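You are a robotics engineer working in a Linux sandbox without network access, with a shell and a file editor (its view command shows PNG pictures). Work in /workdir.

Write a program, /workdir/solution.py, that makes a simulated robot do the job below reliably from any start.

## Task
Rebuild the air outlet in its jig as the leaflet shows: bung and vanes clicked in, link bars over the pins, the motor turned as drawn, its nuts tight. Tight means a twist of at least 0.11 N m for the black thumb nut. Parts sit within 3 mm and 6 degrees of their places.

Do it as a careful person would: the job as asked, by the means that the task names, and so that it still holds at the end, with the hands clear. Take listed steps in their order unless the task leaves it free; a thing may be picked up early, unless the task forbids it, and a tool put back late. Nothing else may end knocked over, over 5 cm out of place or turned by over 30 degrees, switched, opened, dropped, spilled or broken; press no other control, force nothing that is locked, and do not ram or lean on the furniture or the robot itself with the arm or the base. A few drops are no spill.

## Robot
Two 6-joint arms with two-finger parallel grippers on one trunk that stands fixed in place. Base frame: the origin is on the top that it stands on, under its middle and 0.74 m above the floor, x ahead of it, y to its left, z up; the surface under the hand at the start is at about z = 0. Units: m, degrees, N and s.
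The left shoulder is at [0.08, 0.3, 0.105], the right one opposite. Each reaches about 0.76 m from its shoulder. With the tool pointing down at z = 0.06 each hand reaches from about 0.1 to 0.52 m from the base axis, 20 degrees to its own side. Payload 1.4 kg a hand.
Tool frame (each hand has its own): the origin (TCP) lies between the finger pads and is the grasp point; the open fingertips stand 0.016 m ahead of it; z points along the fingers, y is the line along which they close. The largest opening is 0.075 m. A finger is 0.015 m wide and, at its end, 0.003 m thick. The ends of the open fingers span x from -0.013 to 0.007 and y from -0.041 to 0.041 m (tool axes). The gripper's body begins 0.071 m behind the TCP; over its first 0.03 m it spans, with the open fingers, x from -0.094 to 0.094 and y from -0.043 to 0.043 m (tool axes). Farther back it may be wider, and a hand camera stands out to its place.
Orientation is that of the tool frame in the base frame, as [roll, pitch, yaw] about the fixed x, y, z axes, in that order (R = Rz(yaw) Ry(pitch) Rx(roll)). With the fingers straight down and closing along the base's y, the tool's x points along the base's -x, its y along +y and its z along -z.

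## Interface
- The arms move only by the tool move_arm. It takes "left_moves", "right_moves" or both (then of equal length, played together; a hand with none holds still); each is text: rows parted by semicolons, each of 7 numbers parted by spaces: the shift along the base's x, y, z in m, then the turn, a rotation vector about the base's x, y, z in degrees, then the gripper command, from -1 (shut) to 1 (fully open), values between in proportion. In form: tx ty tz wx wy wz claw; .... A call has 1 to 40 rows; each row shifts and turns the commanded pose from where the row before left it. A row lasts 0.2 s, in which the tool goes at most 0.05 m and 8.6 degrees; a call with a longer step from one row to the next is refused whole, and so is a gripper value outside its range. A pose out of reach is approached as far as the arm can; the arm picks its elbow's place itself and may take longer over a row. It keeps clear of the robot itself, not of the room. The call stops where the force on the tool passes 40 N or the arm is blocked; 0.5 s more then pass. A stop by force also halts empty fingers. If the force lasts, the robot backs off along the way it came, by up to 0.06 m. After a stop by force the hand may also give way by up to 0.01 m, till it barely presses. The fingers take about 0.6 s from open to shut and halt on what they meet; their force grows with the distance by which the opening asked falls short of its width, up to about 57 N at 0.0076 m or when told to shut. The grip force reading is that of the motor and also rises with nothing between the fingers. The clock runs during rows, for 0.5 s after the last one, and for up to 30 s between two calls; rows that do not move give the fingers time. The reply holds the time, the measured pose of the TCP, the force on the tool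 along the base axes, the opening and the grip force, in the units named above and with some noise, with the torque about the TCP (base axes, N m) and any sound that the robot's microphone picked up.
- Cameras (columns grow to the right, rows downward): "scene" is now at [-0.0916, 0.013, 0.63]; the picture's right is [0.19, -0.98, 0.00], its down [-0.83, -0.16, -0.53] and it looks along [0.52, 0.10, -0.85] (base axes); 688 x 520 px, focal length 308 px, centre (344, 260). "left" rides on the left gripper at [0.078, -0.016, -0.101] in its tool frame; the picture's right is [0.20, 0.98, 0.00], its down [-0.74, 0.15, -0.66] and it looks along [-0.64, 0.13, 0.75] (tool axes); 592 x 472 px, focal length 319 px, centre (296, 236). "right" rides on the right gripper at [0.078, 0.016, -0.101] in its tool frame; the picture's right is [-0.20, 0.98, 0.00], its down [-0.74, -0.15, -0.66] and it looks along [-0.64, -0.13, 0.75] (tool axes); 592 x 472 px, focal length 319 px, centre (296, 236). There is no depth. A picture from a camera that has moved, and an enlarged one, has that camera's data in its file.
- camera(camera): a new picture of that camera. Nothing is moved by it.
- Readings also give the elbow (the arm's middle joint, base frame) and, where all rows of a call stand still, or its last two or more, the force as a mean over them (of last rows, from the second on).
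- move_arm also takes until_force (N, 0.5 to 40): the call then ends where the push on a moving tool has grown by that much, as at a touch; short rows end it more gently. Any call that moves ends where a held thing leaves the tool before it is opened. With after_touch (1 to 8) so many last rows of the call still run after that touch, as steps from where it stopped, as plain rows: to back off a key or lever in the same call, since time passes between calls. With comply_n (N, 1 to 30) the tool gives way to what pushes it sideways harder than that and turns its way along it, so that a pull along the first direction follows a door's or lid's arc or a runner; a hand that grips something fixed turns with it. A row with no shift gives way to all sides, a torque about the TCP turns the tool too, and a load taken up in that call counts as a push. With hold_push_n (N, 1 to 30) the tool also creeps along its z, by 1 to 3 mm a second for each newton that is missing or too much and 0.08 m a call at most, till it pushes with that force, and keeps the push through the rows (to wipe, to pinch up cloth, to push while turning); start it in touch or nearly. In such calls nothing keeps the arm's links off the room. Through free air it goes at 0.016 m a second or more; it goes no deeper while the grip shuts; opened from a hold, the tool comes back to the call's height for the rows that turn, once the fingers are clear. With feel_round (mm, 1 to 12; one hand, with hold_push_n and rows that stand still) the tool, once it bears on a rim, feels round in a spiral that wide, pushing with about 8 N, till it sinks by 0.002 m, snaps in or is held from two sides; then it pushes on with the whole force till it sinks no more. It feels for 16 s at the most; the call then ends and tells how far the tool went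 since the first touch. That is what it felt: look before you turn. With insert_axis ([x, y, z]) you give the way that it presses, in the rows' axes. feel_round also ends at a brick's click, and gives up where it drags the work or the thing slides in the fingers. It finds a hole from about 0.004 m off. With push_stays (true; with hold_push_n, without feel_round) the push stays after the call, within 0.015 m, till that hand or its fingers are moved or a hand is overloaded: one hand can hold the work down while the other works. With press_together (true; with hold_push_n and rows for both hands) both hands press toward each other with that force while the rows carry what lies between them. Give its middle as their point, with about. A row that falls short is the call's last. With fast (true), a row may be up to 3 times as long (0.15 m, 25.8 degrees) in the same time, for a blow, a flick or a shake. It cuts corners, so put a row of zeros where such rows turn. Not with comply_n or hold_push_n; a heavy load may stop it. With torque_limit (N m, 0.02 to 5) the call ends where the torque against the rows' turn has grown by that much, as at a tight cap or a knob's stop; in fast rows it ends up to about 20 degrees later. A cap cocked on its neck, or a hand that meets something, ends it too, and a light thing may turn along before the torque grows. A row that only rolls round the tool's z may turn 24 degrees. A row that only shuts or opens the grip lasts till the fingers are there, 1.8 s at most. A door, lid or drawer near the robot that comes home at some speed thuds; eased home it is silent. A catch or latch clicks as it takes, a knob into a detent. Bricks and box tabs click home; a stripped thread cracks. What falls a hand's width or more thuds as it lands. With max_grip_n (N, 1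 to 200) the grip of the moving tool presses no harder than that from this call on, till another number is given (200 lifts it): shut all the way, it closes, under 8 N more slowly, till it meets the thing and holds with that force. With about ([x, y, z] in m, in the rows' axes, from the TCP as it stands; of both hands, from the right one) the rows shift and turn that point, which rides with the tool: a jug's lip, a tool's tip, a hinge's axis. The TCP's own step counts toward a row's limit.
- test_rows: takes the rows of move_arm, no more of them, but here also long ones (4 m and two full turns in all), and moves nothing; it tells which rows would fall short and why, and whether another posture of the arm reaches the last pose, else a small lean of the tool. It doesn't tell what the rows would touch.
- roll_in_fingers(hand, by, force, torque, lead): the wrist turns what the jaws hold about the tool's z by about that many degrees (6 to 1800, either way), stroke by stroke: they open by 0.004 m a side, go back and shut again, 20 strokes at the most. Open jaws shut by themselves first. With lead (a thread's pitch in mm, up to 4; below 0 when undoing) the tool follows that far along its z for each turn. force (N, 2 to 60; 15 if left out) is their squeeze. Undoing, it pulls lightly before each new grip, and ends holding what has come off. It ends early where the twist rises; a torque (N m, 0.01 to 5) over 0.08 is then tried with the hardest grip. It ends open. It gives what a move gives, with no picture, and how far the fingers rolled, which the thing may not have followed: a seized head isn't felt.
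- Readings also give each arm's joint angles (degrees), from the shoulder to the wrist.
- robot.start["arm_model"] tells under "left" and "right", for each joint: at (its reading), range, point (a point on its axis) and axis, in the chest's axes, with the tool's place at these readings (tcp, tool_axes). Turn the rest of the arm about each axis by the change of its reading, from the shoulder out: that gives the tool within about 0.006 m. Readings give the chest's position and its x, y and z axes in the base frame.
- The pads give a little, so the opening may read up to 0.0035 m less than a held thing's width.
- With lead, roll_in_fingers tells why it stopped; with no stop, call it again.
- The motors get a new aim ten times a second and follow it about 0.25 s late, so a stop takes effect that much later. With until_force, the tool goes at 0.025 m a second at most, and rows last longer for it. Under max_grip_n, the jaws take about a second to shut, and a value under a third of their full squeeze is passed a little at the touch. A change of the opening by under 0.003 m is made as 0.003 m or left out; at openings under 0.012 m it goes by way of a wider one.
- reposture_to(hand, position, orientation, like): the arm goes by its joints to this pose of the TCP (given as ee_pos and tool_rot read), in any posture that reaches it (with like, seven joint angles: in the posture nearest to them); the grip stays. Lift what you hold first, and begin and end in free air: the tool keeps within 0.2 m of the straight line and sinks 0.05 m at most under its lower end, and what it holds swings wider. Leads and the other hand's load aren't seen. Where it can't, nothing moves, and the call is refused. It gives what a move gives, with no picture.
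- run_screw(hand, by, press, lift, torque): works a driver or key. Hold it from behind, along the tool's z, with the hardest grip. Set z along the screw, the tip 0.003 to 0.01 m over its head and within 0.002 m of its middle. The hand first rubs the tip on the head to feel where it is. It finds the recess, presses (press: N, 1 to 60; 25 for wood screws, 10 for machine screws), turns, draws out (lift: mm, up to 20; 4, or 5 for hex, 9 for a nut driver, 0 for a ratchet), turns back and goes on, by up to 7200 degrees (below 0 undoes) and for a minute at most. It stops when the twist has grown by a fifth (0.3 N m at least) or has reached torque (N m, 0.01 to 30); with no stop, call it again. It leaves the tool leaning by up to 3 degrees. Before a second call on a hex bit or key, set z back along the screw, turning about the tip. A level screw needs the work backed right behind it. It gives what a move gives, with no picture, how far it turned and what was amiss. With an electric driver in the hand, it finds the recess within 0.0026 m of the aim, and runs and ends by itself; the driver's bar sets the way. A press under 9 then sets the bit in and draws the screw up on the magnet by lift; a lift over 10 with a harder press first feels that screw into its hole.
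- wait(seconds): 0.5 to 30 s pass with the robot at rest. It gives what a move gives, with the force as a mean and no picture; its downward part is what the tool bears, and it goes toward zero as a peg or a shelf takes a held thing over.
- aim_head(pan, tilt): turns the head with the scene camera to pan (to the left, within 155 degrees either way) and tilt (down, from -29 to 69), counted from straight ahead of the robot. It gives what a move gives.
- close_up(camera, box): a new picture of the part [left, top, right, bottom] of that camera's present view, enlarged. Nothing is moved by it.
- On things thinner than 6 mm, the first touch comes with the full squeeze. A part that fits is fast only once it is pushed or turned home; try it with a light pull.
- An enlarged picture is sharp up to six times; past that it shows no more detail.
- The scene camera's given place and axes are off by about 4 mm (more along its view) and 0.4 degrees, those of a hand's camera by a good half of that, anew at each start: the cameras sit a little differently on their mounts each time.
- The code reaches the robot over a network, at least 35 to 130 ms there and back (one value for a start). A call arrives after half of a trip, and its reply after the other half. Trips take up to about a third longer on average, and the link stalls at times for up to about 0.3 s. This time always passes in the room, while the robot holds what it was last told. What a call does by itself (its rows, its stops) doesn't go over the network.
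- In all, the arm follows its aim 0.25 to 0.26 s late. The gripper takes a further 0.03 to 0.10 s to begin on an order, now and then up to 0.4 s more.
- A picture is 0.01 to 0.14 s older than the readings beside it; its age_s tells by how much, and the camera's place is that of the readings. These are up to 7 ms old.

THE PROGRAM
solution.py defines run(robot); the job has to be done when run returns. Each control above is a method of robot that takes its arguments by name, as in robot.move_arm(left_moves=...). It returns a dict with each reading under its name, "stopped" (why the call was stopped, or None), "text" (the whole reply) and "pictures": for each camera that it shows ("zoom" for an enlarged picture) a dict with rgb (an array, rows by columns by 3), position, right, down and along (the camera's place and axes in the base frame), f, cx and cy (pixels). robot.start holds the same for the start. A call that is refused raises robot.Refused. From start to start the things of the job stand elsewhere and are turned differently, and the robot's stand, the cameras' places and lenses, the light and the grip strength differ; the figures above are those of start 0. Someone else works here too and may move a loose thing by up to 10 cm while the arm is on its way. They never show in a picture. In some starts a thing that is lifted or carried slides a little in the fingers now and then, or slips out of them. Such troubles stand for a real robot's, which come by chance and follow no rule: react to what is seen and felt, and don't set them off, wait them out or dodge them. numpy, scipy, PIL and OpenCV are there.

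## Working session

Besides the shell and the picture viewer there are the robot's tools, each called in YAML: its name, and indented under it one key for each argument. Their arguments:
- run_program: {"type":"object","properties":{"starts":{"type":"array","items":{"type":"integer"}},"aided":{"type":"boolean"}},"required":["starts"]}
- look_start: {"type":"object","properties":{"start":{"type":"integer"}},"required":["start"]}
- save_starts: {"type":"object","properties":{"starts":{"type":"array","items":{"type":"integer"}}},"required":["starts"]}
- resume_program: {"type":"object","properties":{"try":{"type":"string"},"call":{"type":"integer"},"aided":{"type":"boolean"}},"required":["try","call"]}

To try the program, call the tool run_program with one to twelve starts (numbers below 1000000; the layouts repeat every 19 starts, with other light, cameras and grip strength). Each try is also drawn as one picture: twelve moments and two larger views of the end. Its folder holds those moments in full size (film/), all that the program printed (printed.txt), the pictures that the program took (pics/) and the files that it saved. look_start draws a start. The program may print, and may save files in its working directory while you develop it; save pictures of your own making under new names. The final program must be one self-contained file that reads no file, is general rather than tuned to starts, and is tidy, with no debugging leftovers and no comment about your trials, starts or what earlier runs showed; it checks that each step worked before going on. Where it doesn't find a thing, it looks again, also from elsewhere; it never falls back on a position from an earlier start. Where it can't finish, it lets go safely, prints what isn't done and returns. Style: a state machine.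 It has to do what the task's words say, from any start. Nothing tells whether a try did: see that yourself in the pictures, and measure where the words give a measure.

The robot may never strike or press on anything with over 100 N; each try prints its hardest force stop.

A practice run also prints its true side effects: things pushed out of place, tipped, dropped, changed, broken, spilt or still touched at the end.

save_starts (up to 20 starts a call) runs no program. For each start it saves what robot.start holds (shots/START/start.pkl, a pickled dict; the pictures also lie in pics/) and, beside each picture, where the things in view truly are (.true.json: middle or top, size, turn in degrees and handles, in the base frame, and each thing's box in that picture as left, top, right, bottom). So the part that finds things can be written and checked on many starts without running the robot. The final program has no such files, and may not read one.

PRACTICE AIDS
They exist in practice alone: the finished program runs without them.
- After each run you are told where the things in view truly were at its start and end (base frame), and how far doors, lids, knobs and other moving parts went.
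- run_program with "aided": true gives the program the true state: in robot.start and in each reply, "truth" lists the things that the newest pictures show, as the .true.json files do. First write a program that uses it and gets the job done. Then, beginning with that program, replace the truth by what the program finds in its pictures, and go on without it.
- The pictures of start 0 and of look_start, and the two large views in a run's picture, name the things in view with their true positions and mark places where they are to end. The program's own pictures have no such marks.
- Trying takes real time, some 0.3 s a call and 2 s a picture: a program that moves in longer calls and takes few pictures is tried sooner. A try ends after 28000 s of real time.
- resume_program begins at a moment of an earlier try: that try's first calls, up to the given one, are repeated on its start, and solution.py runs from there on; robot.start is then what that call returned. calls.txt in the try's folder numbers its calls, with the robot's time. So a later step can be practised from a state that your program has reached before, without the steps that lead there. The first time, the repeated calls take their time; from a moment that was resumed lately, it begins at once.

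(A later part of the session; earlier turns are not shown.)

```bash
cd /workdir && cat src/a_head.py src/b_shape.py src/c_models.py
```

```text
"""Rebuilds the air conditioner outlet in its jig: bung, vanes, link bars, motor, nuts.

Parts are found in the pictures by fitting the outlines of small 3-D models.  The hand
cameras see the held part and the outlet frame together, and the arms are steered by
the difference between the two, with their joint friction made up for.  Units: m, rad.
"""
from enum import Enum, auto

import cv2
import numpy as np
from scipy import ndimage
from scipy.linalg import block_diag
from scipy.sparse.csgraph import dijkstra
from scipy.spatial import ConvexHull
from scipy.spatial.transform import Rotation

MM = 1e-3
DEG = np.pi / 180
EX, EY, EZ = np.eye(3)
OPEN = 75 * MM


# ---------------------------------------------------------------------------- poses

def rot(vector):
    """Rotation matrix of a rotation vector."""
    return cv2.Rodrigues(np.array(vector, float))[0]


def rotvec(matrix):
    return Rotation.from_matrix(matrix[:3, :3]).as_rotvec()


def square(matrix):
    """The rotation nearest to a matrix of rounded numbers."""
    return Rotation.from_matrix(np.array(matrix, float)).as_matrix()


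def unit(v):
    v = np.asarray(v, float)
    return v / (np.linalg.norm(v, axis=-1, keepdims=True) + 1e-12)


def wrap(angle):
    return (angle + np.pi) % (2 * np.pi) - np.pi


def pose(position=(0, 0, 0), rotation=None):
    t = np.eye(4)
    t[:3, 3] = position
    if rotation is not None:
        t[:3, :3] = rotation
    return t


def shift(x=0.0, y=0.0, z=0.0):
    return pose((x, y, z))


def turn(axis, angle):
    return pose(rotation=rot(np.asarray(axis) * angle))


def flat_pose(x, y, z, yaw):
    """The pose, or poses, of a thing that is only turned about the vertical."""
    x, y, z, yaw = np.broadcast_arrays(x, y, z, yaw)
    c, s, o = np.cos(yaw), np.sin(yaw), np.zeros(x.shape)
    return np.stack([c, -s, o, x, s, c, o, y, o, o, o + 1, z, o, o, o, o + 1], -1).reshape(x.shape + (4, 4))


def yaw_of(t):
    return np.arctan2(t[1, 0], t[0, 0])


def inv(t):
    return pose(-t[:3, :3].T @ t[:3, 3], t[:3, :3].T)


def apply(t, points):
    return np.asarray(points, float) @ t[:3, :3].T + t[:3, 3]


def offset(six):
    """Pose of a shift and a rotation vector."""
    return pose(six[:3], rot(six[3:]))


def as_six(t):
    return np.r_[t[:3, 3], rotvec(t)]


def close_to(a, b, distance, angle):
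    """Whether two poses differ by less than a distance along each axis and an angle."""
    return np.all(np.abs(a[:3, 3] - b[:3, 3]) < distance) and np.linalg.norm(rotvec(inv(a) @ b)) < angle


def adjoint(t):
    """Turns a small shift and turn, given in the axes t, into the same motion in those t stands in."""
    r = t[:3, :3]
    return np.block([[r, np.cross(t[:3, 3], r.T).T], [0 * r, r]])


def spread(*values, of=None):
    """Covariance of three errors in mm and three in degrees.

    They are along and about a thing's own axes or, given its pose, the axes it stands in.
    """
    axes = np.kron(np.eye(2), np.eye(3) if of is None else of[:3, :3])
    return axes.T @ np.diag(np.square(np.multiply(values, [MM, MM, MM, DEG, DEG, DEG]))) @ axes


# --------------------------------------------------------------------------- shapes

class Shape:
    """Edges to look for in a picture, triangles that hide them, and solids to keep clear of.

    Each edge has two ends, the normals of its two faces, and a shade: +1 where the
    face seen is known to be brighter than what lies beyond, -1 darker, 0 unknown.
    Each solid is a box: its pose, then its half sizes and the radius of its upright edges.
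    """

    def __init__(self, ends=(), normals=(), shade=(), triangles=(), solids=()):
        self.ends = np.reshape(ends, (-1, 2, 3))
        self.normals = np.reshape(normals, (-1, 2, 3))
        self.shade = np.reshape(shade, -1)
        self.triangles = np.reshape(triangles, (-1, 3, 3))
        self.solids = np.reshape(solids, (-1, 4, 5))

    def __add__(self, other):
        return join([self, other])

    def at(self, t):
        return Shape(apply(t, self.ends), self.normals @ t[:3, :3].T, self.shade, apply(t, self.triangles),
                     np.concatenate([t @ self.solids[..., :4], self.solids[..., 4:]], 2))

    def mute(self):
        """The same body as a mere obstacle."""
        return Shape(triangles=self.triangles, solids=self.solids)

    def lines(self):
        return Shape(self.ends, self.normals, self.shade)

    def only(self, test):
        """Keeps the edges whose middle (x, y, z in mm) passes the test."""
        keep = test(*(self.ends.mean(1) / MM).T)
        return Shape(self.ends[keep], self.normals[keep], self.shade[keep], self.triangles, self.solids)

    def distance(self, points, radii=0.0, most=0.03):
        """How far balls keep from the solids; any distance beyond the most counts as that."""
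        flat = points.reshape(-1, 3)
        radii = np.broadcast_to(radii, points.shape[:-1]).ravel()
        low, high = (flat.T + k * (radii + most) for k in (-1, 1))
        out = np.full(len(flat), most)
        for solid in self.solids:
            axes, middle, half, round_ = solid[:3, :3], solid[:3, 3], solid[:3, 4], solid[3, 4]
            near = np.flatnonzero(low[2] < middle[2] + np.abs(axes[2]) @ half)
            for k, extent in enumerate(np.abs(axes[:2]) @ half):
                near = near[(low[k, near] < middle[k] + extent) & (high[k, near] > middle[k] - extent)]
            x, y, z = (np.abs((flat[near] - middle) @ axes) - half + (round_, round_, 0)).T
            out[near] = np.minimum(out[near], beyond(beyond(x, y) - round_, z) - radii[near])
        return out.reshape(points.shape[:-1])


def beyond(a, b):
    """Signed distance from a square corner, given those from its two sides."""
    return np.hypot(np.maximum(a, 0), np.maximum(b, 0)) + np.minimum(np.maximum(a, b), 0)


def join(shapes):
    return Shape(*(np.concatenate(part) for part in zip(*(vars(s).values() for s in [Shape(), *shapes]))))


def solid(low, high, round_=0.0):
    """A box to keep clear of, between two corners (m)."""
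    return Shape(solids=np.c_[pose(np.add(low, high) / 2), np.r_[np.subtract(high, low) / 2, round_]])


def cover(outline):
    """Splits a simple counter-clockwise polygon into triangles of indices."""
    def area(a, b, c):
        return (b[0] - a[0]) * (c[1] - a[1]) - (b[1] - a[1]) * (c[0] - a[0])

    left, out = list(range(len(outline))), []
    while len(left) > 2:
        for k in range(len(left)):
            ear = [left[k - 2], left[k - 1], left[k]]
            a, b, c = outline[ear]
            if area(a, b, c) >= 0 and not any(
                    min(area(a, b, p), area(b, c, p), area(c, a, p)) > 0
                    for p in outline[[i for i in left if i not in ear]]):
                break
        out.append(ear)
        left.remove(ear[1])
    return out


def loft(rings, shade=0, round_=0.0):
    """Closed body through counter-clockwise rings of points (mm), from the bottom up."""
    rings = np.array(rings, float) * MM
    ahead = np.roll(rings, -1, 1)
    side = unit(np.cross(ahead[1:] - rings[:-1], rings[1:] - ahead[:-1]))
    lids = np.broadcast_to(EZ, (1,) + rings.shape[1:])
    faces = np.concatenate([-lids, side, lids])
    ends = [np.stack([rings, ahead], 2), np.stack([rings[:-1], rings[1:]], 2)]
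    normals = [np.stack([faces[:-1], faces[1:]], 2), np.stack([np.roll(side, 1, 1), side], 2)]
    ends, normals = (np.concatenate([a.reshape(-1, 2, 3) for a in x]) for x in (ends, normals))
    walls = [np.stack([rings[:-1], ahead[:-1], ahead[1:]], 2),
             np.stack([rings[:-1], ahead[1:], rings[1:]], 2)]
    lid = np.array(cover(rings[0, :, :2]))
    triangles = [w.reshape(-1, 3, 3) for w in walls] + [rings[-1][lid], rings[0][lid[:, ::-1]]]
    return Shape(ends, normals, np.full(len(ends), shade), np.concatenate(triangles),
                 solid(rings.min((0, 1)), rings.max((0, 1)), round_ * MM).solids)


def level(outline, z):
    return np.c_[outline, np.full(len(outline), z)]


def circle(radius, x=0.0, y=0.0, n=24):
    a = (np.arange(n) + 0.5) * 2 * np.pi / n
    radius *= 2 / (1 + np.cos(np.pi / n))
    return np.c_[x + radius * np.cos(a), y + radius * np.sin(a)]


def rectangle(x0, x1, y0, y1):
    return np.array([(x0, y0), (x1, y0), (x1, y1), (x0, y1)], float)


def rounded(half_x, half_y, radius, x=0.0, y=0.0):
    a = (np.arange(4)[:, None] + np.linspace(0, 1, 4)) * np.pi / 2
    corner = np.array([(1, 1), (-1, 1), (-1, -1), (1, -1)]) * (half_x - radius, half_y - radius)
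    return (corner[:, None] + radius * np.stack([np.cos(a), np.sin(a)], 2)).reshape(-1, 2) + (x, y)


def prism(outline, z0, z1, shade=0):
    return loft([level(outline, z0), level(outline, z1)], shade)


def box(x0, x1, y0, y1, z0, z1, shade=0):
    return prism(rectangle(x0, x1, y0, y1), z0, z1, shade)


def lathe(profile, x=0.0, y=0.0, shade=0, n=24):
    """Round body of (radius, z) pairs."""
    return loft([level(circle(r, x, y, n), z) for r, z in profile], shade, max(profile)[0])


def hole(outline, z, shade=1):
    """Rim of a hole in a level face."""
    ring = level(outline, z) * MM
    ahead = np.roll(ring, -1, 0)
    wall = unit(np.cross(EZ, ahead - ring))
    return Shape(np.stack([ring, ahead], 1), np.stack([np.tile(EZ, (len(ring), 1)), wall], 1),
                 np.full(len(ring), 2 * shade))


def hull(points):
    """Convex obstacle round some points (mm)."""
    points = np.array(points, float) * MM
    h = ConvexHull(points)
    t = points[h.simplices]
    flip = np.sum(np.cross(t[:, 1] - t[:, 0], t[:, 2] - t[:, 0]) * h.equations[:, :3], 1) < 0
    t[flip] = t[flip, ::-1]
    return Shape(triangles=t)


def dots(shape, n=40):
    """Points spread over a shape's faces, with their normals."""
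    a, b, c = shape.triangles.transpose(1, 0, 2)
    normal = np.cross(b - a, c - a)
    area = np.cumsum(np.linalg.norm(normal, axis=1))
    k = np.searchsorted(area, (np.arange(n) + 0.5) / n * area[-1])
    u, v = (np.arange(n)[:, None] * (0.7549, 0.5698) % 1).T[..., None]
    u, v = np.where(u + v > 1, 1 - u, u), np.where(u + v > 1, 1 - v, v)
    return a[k] + u * (b - a)[k] + v * (c - a)[k], unit(normal[k])


def spots(xs, ys, z):
    """A grid of points (mm) on a level face."""
    points = np.array([(x, y, z) for x in xs for y in ys], float) * MM
    return points, np.tile(EZ, (len(points), 1))


def rim(half_x, half_y, away=9):
    """A patch of bare table round a board."""
    x, y = half_x + away, half_y + away
    sides = spots((-x, x), (-half_y, 0, half_y), 0), spots((-half_x, 0, half_x), (-y, y), 0)
    return "table", 1, tuple(map(np.concatenate, zip(*sides)))


class Model:
    """A shape with patches of colour: (name of the colour, weight, points and normals)."""

    def __init__(self, shape, *patches):
        self.shape, self.patches = shape, patches



# ---------------------------------------------------------------- the parts (in mm)
# The frame's axes: origin on the table under its middle, x toward its back wall,
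# y toward the drain hole, z up.

DECK = 21.0
SLOTS = (165, 127, 89, 51, -3, -41, -79, -117)
DRAIN = (-13.0, 203.0)
WELL = (0.0, -178.0)
STUDS = (27.0, -27.0)

FRAME_BODY = join([
    box(-43, 43, -225, 225, 5, DECK),
    loft([level(rectangle(32, 43, -140, 225), DECK), level(rectangle(40, 43, -140, 225), 39)]),
    box(-43, -40, -140, 225, DECK, 25),
    box(-40, 34, -140, -137, DECK, 33),
    box(-52.7, 52.7, -253, 253, 0, 5),
    box(-50.4, 50.4, 226.4, 232.4, 5, 14),
    box(-50.4, 50.4, -232.4, -226.4, 5, 14)])
SLOT_RIMS = [hole(rectangle(-8.5, 8.5, y - 2.5, y + 2.5), DECK) for y in SLOTS]
DRAIN_RIM = hole(circle(7.15, *DRAIN), DECK - 0.5)
WELL_RIM = hole(circle(17.75, *WELL, n=36), DECK - 0.5)
STUD_PINS = [lathe([(2, DECK), (2, 34), (1, 35.2)], x, WELL[1], n=12) for x in STUDS]
FRAME_LINES = join([
    FRAME_BODY.only(lambda x, y, z: (abs(y) > 224) & (abs(x) < 30) & (z > 3) & (abs(y) != 226.4)),
    FRAME_BODY.only(lambda x, y, z: (z > 38) & (x > 42.5)),
    box(-43, 43, -225, -142, 5, DECK).only(lambda x, y, z: (abs(x) > 42) & (z > 20))]).lines()
FRAME_FACES = FRAME_BODY.mute() + join(SLOT_RIMS + STUD_PINS) + DRAIN_RIM + WELL_RIM + FRAME_LINES
FRAME = Model(
    FRAME_FACES,
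    ("white", 6, spots((-30, -15, 15, 26), np.linspace(-218, 218, 10), DECK)),
    ("white", 2, spots((0,), np.add.outer(SLOTS, (-10, 10)).ravel(), DECK)),
    ("hollow", 4, spots((-4, 4), SLOTS, DECK)),
    ("hollow", 1, spots((-8, 8), (WELL[1] - 8, WELL[1] + 8), DECK)),
    ("hollow", 0.7, spots(DRAIN[:1], DRAIN[1:], DECK)),
    ("blue", 1, spots((-30, 0, 30), (-229.4, 229.4), 14)),
    ("table", 3, spots((-70,), np.linspace(-240, 240, 9), 0)),
    ("table|wood", 2, spots((95,), np.linspace(-240, 240, 9), 0)),
    ("table|wood", 3, spots((-30, 0, 30), (-272, 272), 0)))

# A vane's axes: origin under its collar, in the middle of the tongue; x toward its pin.
BLADE = prism(np.array([(22, 3), (24, 8), (24, 40), (6, 40), (2, 52), (-8, 56), (-22, 52), (-30, 40),
                        (-32, 30), (-26, 12), (-12, 3)], float), -1.6, 1.6).at(turn(EX, 90 * DEG))
PIN = 17.9
VANE_BODY = join([BLADE, prism(rounded(13.85, 5.9, 2.8), 0, 2.9), lathe([(3.4, 37), (3.4, 40)], PIN, n=12),
                  lathe([(1.8, 40), (1.8, 51), (0.3, 54)], PIN, n=12)])
TONGUE = loft([level(rectangle(-x, x, -y, y), z)
               for x, y, z in ((7.1, 1.1, -10.4), (8.25, 2.25, -8), (8.25, 2.25, 0))])
VANE = Model(VANE_BODY + TONGUE, ("black", 1, dots(VANE_BODY, 60)))

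# A link bar lies along its y.  The motor's ears lie along its x, its plug on its -y side.
BAR_BODY = box(-6, 6, -65, 65, 0, 8)
BAR = Model(BAR_BODY + join(hole(rounded(2.7, 2.7, 2, 0, y), 8) for y in (-57, -19, 19, 57)),
            ("teal", 1, dots(BAR_BODY, 60)))

EAR = 12.4
PLUG = box(-7.9, 7.9, -23.3, -15, 12.3, 21.4)
MOTOR = Model(
    join([lathe([(17.45, 0), (17.45, 21.4), (16.85, 22)], n=36), PLUG, hole(rectangle(-4.5, 4.5, -11.5, 11.5), 22, -1)]
         + [box(*sorted((16 * k, 33 * k)), -6.1, 6.1, 11, EAR) + hole(rounded(2.65, 2.65, 2, 27 * k), EAR)
            for k in (1, -1)]),
    ("blue", 2, spots((-5, 0, 5), (-21.5, -19), 21.4)),
    ("metal", 2, spots((-12, -7, 7, 12), (-10, 0, 10), 22)),
    ("metal", 1, spots((-31, -21, 21, 31), (-4, 4), EAR)),
    ("table|wood", 1, spots((-28, 28), (-20, 20), 6)))

# The bung and a nut stand on their origin, as they do when fitted.
BUNG_BODY = join([lathe([(5.6, 0), (6.9, 2.1), (6.9, 10.6)]), lathe([(11, 10.6), (11, 13.7)]),
                  lathe([(8, 13.7), (8, 25.3), (7.3, 26)])])
BUNG = Model(BUNG_BODY, ("red", 1, dots(BUNG_BODY, 60)))
SLEEVE, HEAD = lathe([(5.3, 0), (5.3, 12)]), lathe([(9, 12), (9, 23)])
NUT = Model(SLEEVE + HEAD + hole(circle(2.4, n=12), 23),
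            ("brass", 1, dots(lathe([(5.3, 0), (5.3, 8)]), 30)), ("black", 1, dots(HEAD, 40)))

# The wooden boards that the parts come on, and the leaflet, which leans back.
HOLDERS = [shift(0, y * MM, 20 * MM) for y in (60, 20, -20, -60)]
RACK_BODY = box(-30, 30, -85, 85, 0, 8) + join(box(-13.8, 13.8, -7.8, 7.8, -12, 0).at(t) for t in HOLDERS)
RACK = Model(RACK_BODY, ("wood", 3, spots((-24, 0, 24), (-78, -40, 0, 40, 78), 8)), rim(30, 85))
RAIL_SEATS = [shift(x * MM, 0, 17 * MM) for x in (-25, 25)]
RAILS = Model(box(-50, 50, -75, 75, 0, 8) + join(box(-45, 45, y - 5, y + 5, 8, 17) for y in (-40, 40)),
              ("wood|teal", 3, spots((-44, 0, 44), (-68, -20, 20, 68), 8)), rim(50, 75),
              ("teal", 1, spots((-25, 25), (-50, 0, 50), 25)))
TRAY = Model(join([box(-55, 55, -75, 75, 0, 8), lathe([(12, 8), (12, 20)], 30, -32), hole(circle(7.3, 30, -32), 20)]
                  + [lathe([(1.6, 8), (1.6, 15)], -32, y, n=8).mute() for y in (0, -48)]),
             ("wood", 3, spots((-48, -16, 16, 48), (-68, -23, 23, 68), 8)), rim(55, 75))
LEAN = shift(z=3 * MM) @ turn(EY, -60 * DEG)
LEAFLET = Model(box(0, 297, -210, 210, -1, 0).at(LEAN) + box(60, 160, -210, 210, 0, 100).mute(),
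                ("white", 3, tuple(p @ LEAN[:3, :3].T for p in
                                   spots((15, 90, 170, 240), np.linspace(-195, 195, 7), 2))),
                ("table", 2, spots((-18,), np.linspace(-200, 200, 9), 0)),
                ("table", 1, spots((10, 30), (-235, 235), 0)))

# A finger from its root to its tip: z, the near and far x, and the inner and outer y.
FINGER = [(-42, 6.7, -55, 2.3, 19.3), (-25, 6.5, -40.1, 1.4, 12.35), (-11.6, 6.75, -26.9, 0.27, 6.65),
          (4, 6.3, -14.6, -0.15, 4.4), (14.5, 6.1, -4.75, -0.1, 2.5), (16, 2.5, -4.5, 0.5, 2)]


def fingers(gap):
    """The gripper as its own camera sees it, in tool axes."""
    half = gap / MM / 2
    shape = box(-94, 14, -50, 50, -120, -59).mute()
    for side in (1, -1):
        shape += loft([level(rectangle(far, near, *sorted((side * (half + a), side * (half + b)))), z)
                       for z, near, far, a, b in FINGER], -1).only(lambda x, y, z: z > -38)
        shape += hull([(x, side * (half + y), z) for z, near, far, outer in
                       ((-41, 7, -56, 20), (-52, 8, -94, 28), (-70, 8, -94, 28))
                       for x in (near, far) for y in (2, outer)])
    return shape



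# Balls (x, y, z, radius) that cover the left arm's links when it stands upright, and its gripper.
LINK_BALLS = [
    [(0, 0, 35, 52), (20, 0, 105, 56)],
    [(20, 0, 165, 42), (20, 0, 220, 38), (20, 0, 275, 42), (20, 0, 325, 52), (20, 0, 369, 64)],
    [(-45, 0, 400, 62), (-40, 0, 480, 40), (-40, 0, 545, 40), (-40, 0, 614, 48)],
    [(-75, 0, 650, 38), (-90, 0, 688, 42)],
    [(-40, 0, 688, 40), (-40, -35, 688, 38)]]
GRIPPER_BALLS = [(x, y, -80, 23) for x in (-75, -43, -10) for y in (-29, 0, 29)] + [
    (-44, 0, -108, 38), (5, 0, -112, 20), (40, -8, -112, 20), (84, -16, -108, 29)]
BASE_PLATE = box(-36, 36, -100, 100, 0, 8)
MAST_BALLS = np.array([(0, 0, 20, 55), (0, 0, 65, 48)] + [(-k * 13, 0, 75 + k * 38, 30) for k in range(1, 13)]) * MM


def finger_balls(gap):
    """Balls (m) that fill both fingers, in tool axes."""
    table = np.array(FINGER[:-1])
    table = np.r_[[(-56, 8, -94, 2, 28)], table]
    balls = []
    for z, n in ((14.7, 3), (9.5, 3), (4, 4), (-4, 4), (-12, 4), (-25, 4), (-39, 4), (-54, 4)):
        near, far, inner, outer = (np.interp(z, table[:, 0], column) for column in table.T[1:])
        r = (outer - inner) / 2
        balls += [(x, side * (gap / MM / 2 + inner + r), z, r)
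                  for x in np.linspace(near - r, far + r, n) for side in (1, -1)]
    return np.array(balls) * MM


FINGER_BALLS = finger_balls(0)
```

```bash
cd /workdir && cat src/d_fit.py
```

```text
# ------------------------------------------------------------------ pictures, fitting

# The ranges of lightness, blueness and greenness (logarithms) that make up each colour.
TABLE_TINT = (0.0, 0.42, 0.03)
COLOURS = {
    "table": ((-1.2, 0.25, -0.1), (0.7, 0.75, 0.15)),
    "white": ((0.1, -0.3, -0.1), (3.0, 0.22, 0.12)),
    "metal": ((-1.3, -0.35, -0.1), (3.0, 0.3, 0.12)),
    "hollow": ((-5.0, -0.4, -0.2), (0.05, 0.6, 0.2)),
    "black": ((-5.0, -0.45, -0.2), (-0.7, 0.6, 0.2)),
    "wood": ((-2.2, -1.2, -0.07), (0.9, -0.35, 0.25)),
    "brass": ((-2.0, -3.0, 0.22), (1.2, -0.6, 1.5)),
    "red": ((-2.5, -3.0, -2.0), (1.0, -0.5, -0.22)),
    "teal": ((-1.6, 0.45, 0.25), (1.0, 2.0, 1.0)),
    "blue": ((-1.6, 0.75, -0.15), (0.8, 2.0, 0.2))}
UNSEEN = 0.35


class Picture:
    """A camera's picture.  Points are given in the camera's axes: right, down, along."""

    def __init__(self, data):
        self.rgb = np.asarray(data["rgb"])
        self.f = float(data["f"])
        self.centre = np.array([data["cx"], data["cy"]], float) - 0.5
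        self.size = np.array(self.rgb.shape[1::-1])
        self.pose = pose(data["position"], square(np.transpose([data[k] for k in ("right", "down", "along")])))
        self.smooth = cv2.GaussianBlur(self.rgb.astype(np.float32), (0, 0), 0.7)
        r, g, b = np.log(self.smooth + 4).transpose(2, 0, 1)
        self.tints = np.stack([(r + g + b) / 3, b - r, g - (r + b) / 2], 2)
        self.cover = Shape()
        self.covered, self.blind = np.zeros((2,) + self.rgb.shape[:2], np.uint8)
        self.maps = {}

    def cast(self):
        """How the table's tint in this picture differs from its usual one."""
        light, blue, green = tints = self.tints[::3, ::3].reshape(-1, 3).T
        table = (blue > 0.25) & (blue < 0.8) & (abs(green) < 0.15) & (light > 3.7)
        return np.median(tints[:, table], 1) - TABLE_TINT if table.sum() > 200 else np.array([4.4, 0, 0])

    def mask(self, shape, grow=0):
        """Leaves the colours of a known shape out of account."""
        for triangle in shape.triangles[(shape.triangles[..., 2] > 0.01).all(1)]:
            corners = np.clip(self.project(triangle), -9e3, 9e3).astype(np.int32)
            cv2.fillConvexPoly(self.covered, corners, 1)
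            if grow:
                cv2.polylines(self.covered, [corners], True, 1, 1 + int(2 * grow * self.f / triangle[:, 2].max()))
        self.maps = {key: image for key, image in self.maps.items() if key == "edges"}

    def hide(self, shape):
        """Notes something that stands in the view."""
        self.cover += shape.mute()
        self.mask(shape)

    def hide_balls(self, middles, radii):
        """Notes balls (base axes) that stand in front of all else."""
        for middle, r in zip(apply(inv(self.pose), middles), radii):
            if middle[2] > 1.3 * r:
                way = unit(middle)
                across = unit(np.cross(way, EY + 0.01))
                ring = middle + circle(r, n=12) @ np.array([across, np.cross(way, across)])
                cv2.fillConvexPoly(self.blind, np.clip(self.project(ring), -9e3, 9e3).astype(np.int32), 1)
        self.covered |= self.blind

    def colour(self, name, blur=0):
        """How well each pixel has a colour, from 0 to 1."""
        if (name, blur) not in self.maps:
            if blur:
                image = cv2.GaussianBlur(self.colour(name), (0, 0), blur)
            elif "|" in name:
                image = np.max([self.colour(part) for part in name.split("|")], 0)
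            else:
                low, high = np.array(COLOURS[name], np.float32)
                inside = np.minimum(self.tints - low, high - self.tints) / np.float32((0.25, 0.12, 0.08))
                image = np.where(self.covered, np.float32(UNSEEN), np.clip(inside + 0.5, 0, 1).prod(2))
            self.maps[name, blur] = image
        return self.maps[name, blur]

    def edges(self):
        """For eight directions across an edge, each pixel's distance from the nearest such edge."""
        if "edges" not in self.maps:
            light = self.smooth.mean(2, keepdims=True)
            image = cv2.GaussianBlur(light + 1.7 * (self.smooth - light), (0, 0), 0.8)
            gx, gy = (cv2.Sobel(image, -1, *way) / (6.4 + 0.16 * light) for way in ((1, 0), (0, 1)))
            xx, xy, yy = ((a * b).mean(2) for a, b in ((gx, gx), (gx, gy), (gy, gy)))
            angle = np.arctan2(2 * xy, xx - yy) / 2
            size = np.sqrt(np.hypot(2 * xy, xx - yy))
            size = 100 * np.minimum(size / max(0.35, 2.2 * np.median(size[::4, ::4])), 300)
            found = cv2.Canny((size * np.cos(angle)).astype(np.int16), (size * np.sin(angle)).astype(np.int16),
                              100, 200, L2gradient=True) > 0
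            apart = [np.abs((angle * 8 / np.pi - k + 4) % 8 - 4) for k in range(8)]
            self.maps["edges"] = np.array([cv2.distanceTransform(np.uint8(~found | (a > 1.1)), cv2.DIST_L2, 3)
                                           for a in apart])
        return self.maps["edges"]

    def project(self, points):
        return self.centre + self.f * points[..., :2] / np.maximum(points[..., 2:], 1e-3)

    def ray(self, pixels):
        xy = (np.asarray(pixels, float) - self.centre) / self.f
        return np.concatenate([xy, np.ones_like(xy[..., :1])], -1)

    def shows(self, pixels, margin=0):
        return np.all((pixels >= margin) & (pixels <= self.size - 1 - margin), -1)

    def sample(self, pixels, image=None):
        grid = np.ascontiguousarray(pixels, np.float32).reshape(len(pixels), -1, 2)
        out = cv2.remap(self.smooth if image is None else image, grid, None, cv2.INTER_LINEAR,
                        borderMode=cv2.BORDER_REPLICATE)
        return out.reshape(pixels.shape[:-1] + (-1,))


def hidden(points, triangles, slack=0.35 * MM):
    """Which points lie behind one of the triangles, all in camera axes."""
    a, b, c = triangles.transpose(1, 0, 2)
    normal = np.cross(b - a, c - a)
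    depth = np.sum(normal * a, 1)
    front = depth < 0
    a, b, c, normal, depth = a[front], b[front], c[front], normal[front], depth[front]
    inside = points @ normal.T - depth < -slack * np.linalg.norm(normal, axis=1)
    for p, q in ((a, b), (b, c), (c, a)):
        inside &= points @ np.cross(p, q).T <= 0
    return inside.any(1)


class Outline:
    """Points along those edges of a shape that a picture should show."""

    def __init__(self, shape, placed, picture, obstacles=None, step=6.0, most=450):
        seen = shape.at(placed)
        facing = np.einsum("nkj,nj->nk", seen.normals, -unit(seen.ends.mean(1))) > 0
        sharp = np.sum(seen.normals[:, 0] * seen.normals[:, 1], 1) < 0.8
        rim = np.abs(shape.shade) == 2
        use = (facing[:, 0] != facing[:, 1]) | (facing.all(1) & sharp)
        edge = np.flatnonzero(np.where(rim, facing[:, 0], use))
        fine = 1.5 * np.median(np.abs(seen.ends[..., 2])) / picture.f
        length = np.linalg.norm(np.diff(seen.ends[edge], axis=1)[:, 0], axis=1)
        count = np.clip(length / fine, 1, 400).astype(int)
        share = np.concatenate([(np.arange(n) + 0.5) / n for n in count] + [[]])
        piece = np.repeat(1.0 / count, count)
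        edge = np.repeat(edge, count)
        along = seen.ends[edge, 1] - seen.ends[edge, 0]
        points = seen.ends[edge, 0] + share[:, None] * along
        pixels = picture.project(points)
        run = picture.project(points + along * piece[:, None]) - pixels
        length = np.linalg.norm(run, axis=1) * (picture.shows(pixels, 4) & (points[:, 2] > 0.02))
        step = max(step, length.sum() / (1.6 * most))
        keep = np.flatnonzero(np.diff(np.floor(np.cumsum(length) / step), prepend=0))
        triangles = np.concatenate([s.triangles for s in (seen, picture.cover, obstacles or Shape())])
        u, v = pixels[keep].astype(int).T
        keep = keep[~hidden(points[keep], triangles) & (picture.blind[v, u] == 0)]
        self.edge, self.share, self.step = edge[keep], share[keep], step
        self.pixels = pixels[keep]
        self.points = apply(inv(placed), points[keep])
        self.across = unit(run[keep])[:, ::-1] * (1, -1)
        outward = seen.normals[self.edge].sum(1)
        outward = picture.project(points[keep] + 1e-4 * outward) - self.pixels
        is_rim = rim[self.edge]
        side = np.where(is_rim, 1.0, np.sign(np.sum(outward * self.across, 1)) + 1e-9)
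        self.across *= np.sign(side)[:, None]
        border = is_rim | (facing[self.edge, 0] != facing[self.edge, 1])
        self.shade = np.sign(shape.shade[self.edge]) * border
        self.border = border

    def search(self, picture, reach, choices=4):
        """Finds the steps in colour across the outline: their offsets and strengths."""
        s = np.arange(-reach - 2, reach + 3.0)
        along = self.across[:, ::-1] * (1, -1)
        line = self.pixels[:, None] + s[:, None] * self.across[:, None]
        colour = np.mean([picture.sample(line + k * along[:, None]) for k in (-2, -1, 0, 1, 2)], 0)
        slope = (colour[:, 2:] - colour[:, :-2]) / 2
        brighter = slope.mean(2)
        size = np.sqrt(brighter ** 2 + 3 * slope.var(2))
        a, b, c = size[:, :-2], size[:, 1:-1], size[:, 2:]
        peak = (b >= a) & (b > c)
        where = s[2:-2] + 0.5 * (a - c) / np.where(peak, a - 2 * b + c, -1)
        contrast = b / (0.8 + 0.02 * colour[:, 2:-2].mean(2))
        strength = peak * contrast ** 2 / (contrast ** 2 + 4) * (contrast > 0.7)
        wrong = self.shade[:, None] * brighter[:, 1:-1] > 0.5 * b
        strength = strength * np.where(wrong, 0.1, 1.0) * (1 + 0.1 * np.log1p(contrast))
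        best = np.argsort(-strength, 1)[:, :choices]
        return np.take_along_axis(where, best, 1), np.take_along_axis(strength, best, 1)


class Fit:
    """Where a shape is in camera axes, how sure that is, and how much of it was seen."""

    def __init__(self, placed, covariance, support, count):
        self.pose, self.covariance, self.support, self.count = placed, covariance, support, count


def fit_shape(shape, pictures, guess, doubt, obstacles=None, reach=(8, 4, 3), prior=None):
    """Moves a shape from a guessed pose till its edges lie on those of the pictures.

    The pictures share one camera position.  doubt is the covariance, along and about the
    shape's own axes, of its distance from the prior pose (the guess, if none is given).
    """
    prior = guess if prior is None else prior
    stiff = np.linalg.inv(doubt)
    placed, info, support, count = guess, stiff, 0.0, 0
    for span in reach:
        rows, offsets, strengths, borders = [], [], [], []
        for picture in pictures:
            o = Outline(shape, placed, picture, obstacles)
            if len(o.edge) < 6:
                continue
            p = apply(placed, o.points)
            pull = np.c_[o.across, -np.sum(o.across * p[:, :2], 1) / p[:, 2]] * picture.f / p[:, 2:]
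            pull = pull @ placed[:3, :3]
            rows.append(np.c_[pull, np.cross(o.points, pull)])
            where, strength = o.search(picture, span)
            offsets.append(where)
            strengths.append(strength)
            borders.append(o.border)
        if not rows:
            return Fit(placed, np.linalg.inv(stiff), 0.0, 0)
        rows, offsets, strengths, borders = map(np.concatenate, (rows, offsets, strengths, borders))
        away, move = as_six(inv(prior) @ placed), np.zeros(6)
        for width in np.geomspace(0.6 * span, max(0.7, 0.15 * span), 10):
            miss = offsets - (rows @ move)[:, None]
            weight = strengths * np.exp(-0.5 * (miss / width) ** 2)
            weight /= weight.sum(1, keepdims=True) + 0.25
            total = weight.sum(1) / (2 + width ** 2)
            info = rows.T @ (rows * total[:, None]) + stiff
            aim = (weight * offsets).sum(1) / (2 + width ** 2)
            move = np.linalg.solve(info, rows.T @ aim - stiff @ away)
        placed = placed @ offset(move)
        met = ((np.abs(offsets - (rows @ move)[:, None]) < 1.3) & (strengths > 0.25)).any(1)
        support, count = met[borders].sum() / max(borders.sum(), 1), int(met.sum())
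    return Fit(placed, np.linalg.inv(info), support, count)


def colour_scores(model, picture, poses, blur=0):
    """How well a model's colours match the picture at each of many poses."""
    total = 0
    for name, weight, (points, normals) in model.patches:
        seen = points @ poses[:, :3, :3].swapaxes(1, 2) + poses[:, None, :3, 3]
        facing = np.clip(-3 * np.sum(normals @ poses[:, :3, :3].swapaxes(1, 2) * unit(seen), 2), 0, 1)
        pixels = picture.project(seen)
        match = np.where(picture.shows(pixels), picture.sample(pixels, picture.colour(name, blur))[..., 0], UNSEEN)
        total = total + weight * (np.sum(match * facing, 1) + UNSEEN / 4) / (facing.sum(1) + 1 / 4)
    return total / sum(patch[1] for patch in model.patches)


def edge_scores(outline, picture, poses, blur):
    """How near an outline lies to the picture's edges at each of many poses."""
    pixels = picture.project(outline.points @ poses[:, :3, :3].swapaxes(1, 2) + poses[:, None, :3, 3])
    u, v = np.clip(pixels + 0.5, 0, picture.size - 1).astype(int).transpose(2, 0, 1)
    way = np.round(np.arctan2(*outline.across.T[::-1]) * 8 / np.pi).astype(int) % 8
    near = 1 / (1 + np.square(picture.edges()[way, v, u] / blur))
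    return np.where(picture.shows(pixels), near, UNSEEN).sum(1) / (len(way) + 1)


def search(model, picture, guess, doubt, obstacles=None, tries=1000, wanted=4):
    """Random search round a guess for a few different poses whose edges and colours match."""
    random = np.random.default_rng(0)
    root = np.linalg.cholesky(doubt)
    outline = Outline(model.shape, guess, picture, obstacles, 3, 110)
    if len(outline.points) < 6:
        return guess[None]

    def moved(draws):
        moves = draws @ root.T
        poses = np.tile(np.eye(4), (len(draws), 1, 1))
        poses[:, :3, 3], poses[:, :3, :3] = moves[:, :3], Rotation.from_rotvec(moves[:, 3:]).as_matrix()
        return guess @ poses

    slides = np.array([picture.project(apply(t, outline.points)) - outline.pixels for t in moved(0.01 * np.eye(6))])
    slides = 100 * slides.reshape(6, -1) / np.sqrt(len(outline.points))
    strengths, ways = np.linalg.eigh(slides @ slides.T)
    strengths = np.sqrt(np.abs(strengths)) + 1e-6
    parents, width = np.zeros((1, 6)), 1.3 * strengths.max()
    while True:
        draws = random.standard_normal((tries, 6)) * np.minimum(width / strengths, 1.3 if len(parents) == 1 else 0.5)
        draws = parents[np.arange(tries) % len(parents)] + draws @ ways.T
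        draws[:len(parents)] = parents
        poses = moved(draws)
        scores = (edge_scores(outline, picture, poses, 1 + 0.2 * width) - 0.004 * np.sum(draws ** 2, 1)
                  + 0.5 * colour_scores(model, picture, poses, 2 ** round(np.log2(0.5 + 0.2 * width)) // 1))
        order, best = np.argsort(-scores), []
        while len(order) and len(best) < (wanted if width < 1.5 else 14):
            best.append(order[0])
            order = order[np.linalg.norm((draws[order] - draws[order[0]]) @ slides, axis=1) > 2 + 0.5 * width]
        if width < 1.5:
            return poses[best][scores[best] > scores.max() - 0.15]
        parents, width = draws[best], 0.45 * width


def locate(model, picture, guess, doubt, obstacles=None, tries=1000):
    """The best fit of a model near a guess."""
    fits = [fit_shape(model.shape, [picture], start, doubt, obstacles, (5, 3), guess)
            for start in search(model, picture, guess, doubt, obstacles, tries)]
    for fit in fits:
        fit.colour = colour_scores(model, picture, fit.pose[None])[0]
        away = as_six(inv(guess) @ fit.pose)
        fit.merit = fit.support + 0.5 * fit.colour - 0.003 * away @ np.linalg.solve(doubt, away)
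    return max(fits, key=lambda fit: fit.merit)


def scan(model, picture, rest, allowed, tries=3000, wanted=4):
    """Poses (base axes) at which a model's colours match, anywhere in a picture.

    rest is the model's pose but for its place on the table and its turn about the vertical.
    """
    random = np.random.default_rng(0)
    name, _, (anchors, _) = model.patches[0]
    anchors = apply(rest, anchors)
    size = np.ptp(apply(rest, model.shape.ends.reshape(-1, 3))[:, :2], axis=0).max()
    origin, to_camera = picture.pose[:3, 3], inv(picture.pose)

    def hits(pixels, z):
        rays = picture.ray(pixels) @ picture.pose[:3, :3].T
        return origin + rays * ((z - origin[2]) / np.minimum(rays[:, 2], -1e-3))[:, None]

    key = picture.colour(name)[::2, ::2] * (picture.covered[::2, ::2] == 0)
    v, u = np.nonzero(key > 0.4)
    points = hits(2 * np.c_[u, v], anchors[:, 2].mean())
    keep = allowed(points)
    if keep.sum() < 4:
        return []
    u, v, depth = u[keep], v[keep], apply(to_camera, points[keep])[:, 2]
    scale = picture.f / np.median(depth)
    crowd = cv2.blur(key, (int(size * scale * 1.2) + 1,) * 2)
    weight = (1.001 - crowd[v, u]) ** 4 * cv2.blur(key, (3, 3))[v, u] ** 2 * depth ** 2
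    k = random.choice(len(u), tries, p=weight / weight.sum())
    yaw, anchor = random.uniform(-np.pi, np.pi, tries), random.choice(anchors, tries)
    place = (hits(2 * np.c_[u[k], v[k]], anchor[:, 2]) @ (1, 1j, 0)) - anchor @ (1, 1j, 0) * np.exp(1j * yaw)
    for width in size * np.array([0.12, 0.05, 0.02, 0.01]):
        poses = flat_pose(place.real, place.imag, 0, yaw) @ rest
        scores = colour_scores(model, picture, to_camera @ poses, 2 ** round(np.log2(0.5 + 0.15 * width * scale)) // 1)
        order, best = np.argsort(-scores * allowed(poses[:, :3, 3])), []
        while len(order) and len(best) < 6 * wanted:
            best.append(order[0])
            order = order[(abs(place[order] - place[order[0]]) > 0.35 * size)
                          | (abs(wrap(yaw[order] - yaw[order[0]])) > 50 * DEG)]
        noise = random.standard_normal((3, tries // 3)) * width * (np.arange(tries // 3) >= len(best))
        place, yaw = (np.resize(x[best], tries // 3) for x in (place, yaw))
        place, yaw = place + noise[0] + 1j * noise[1], yaw + 3 * noise[2] / size
    return [(scores[k], poses[k]) for k in best]
```

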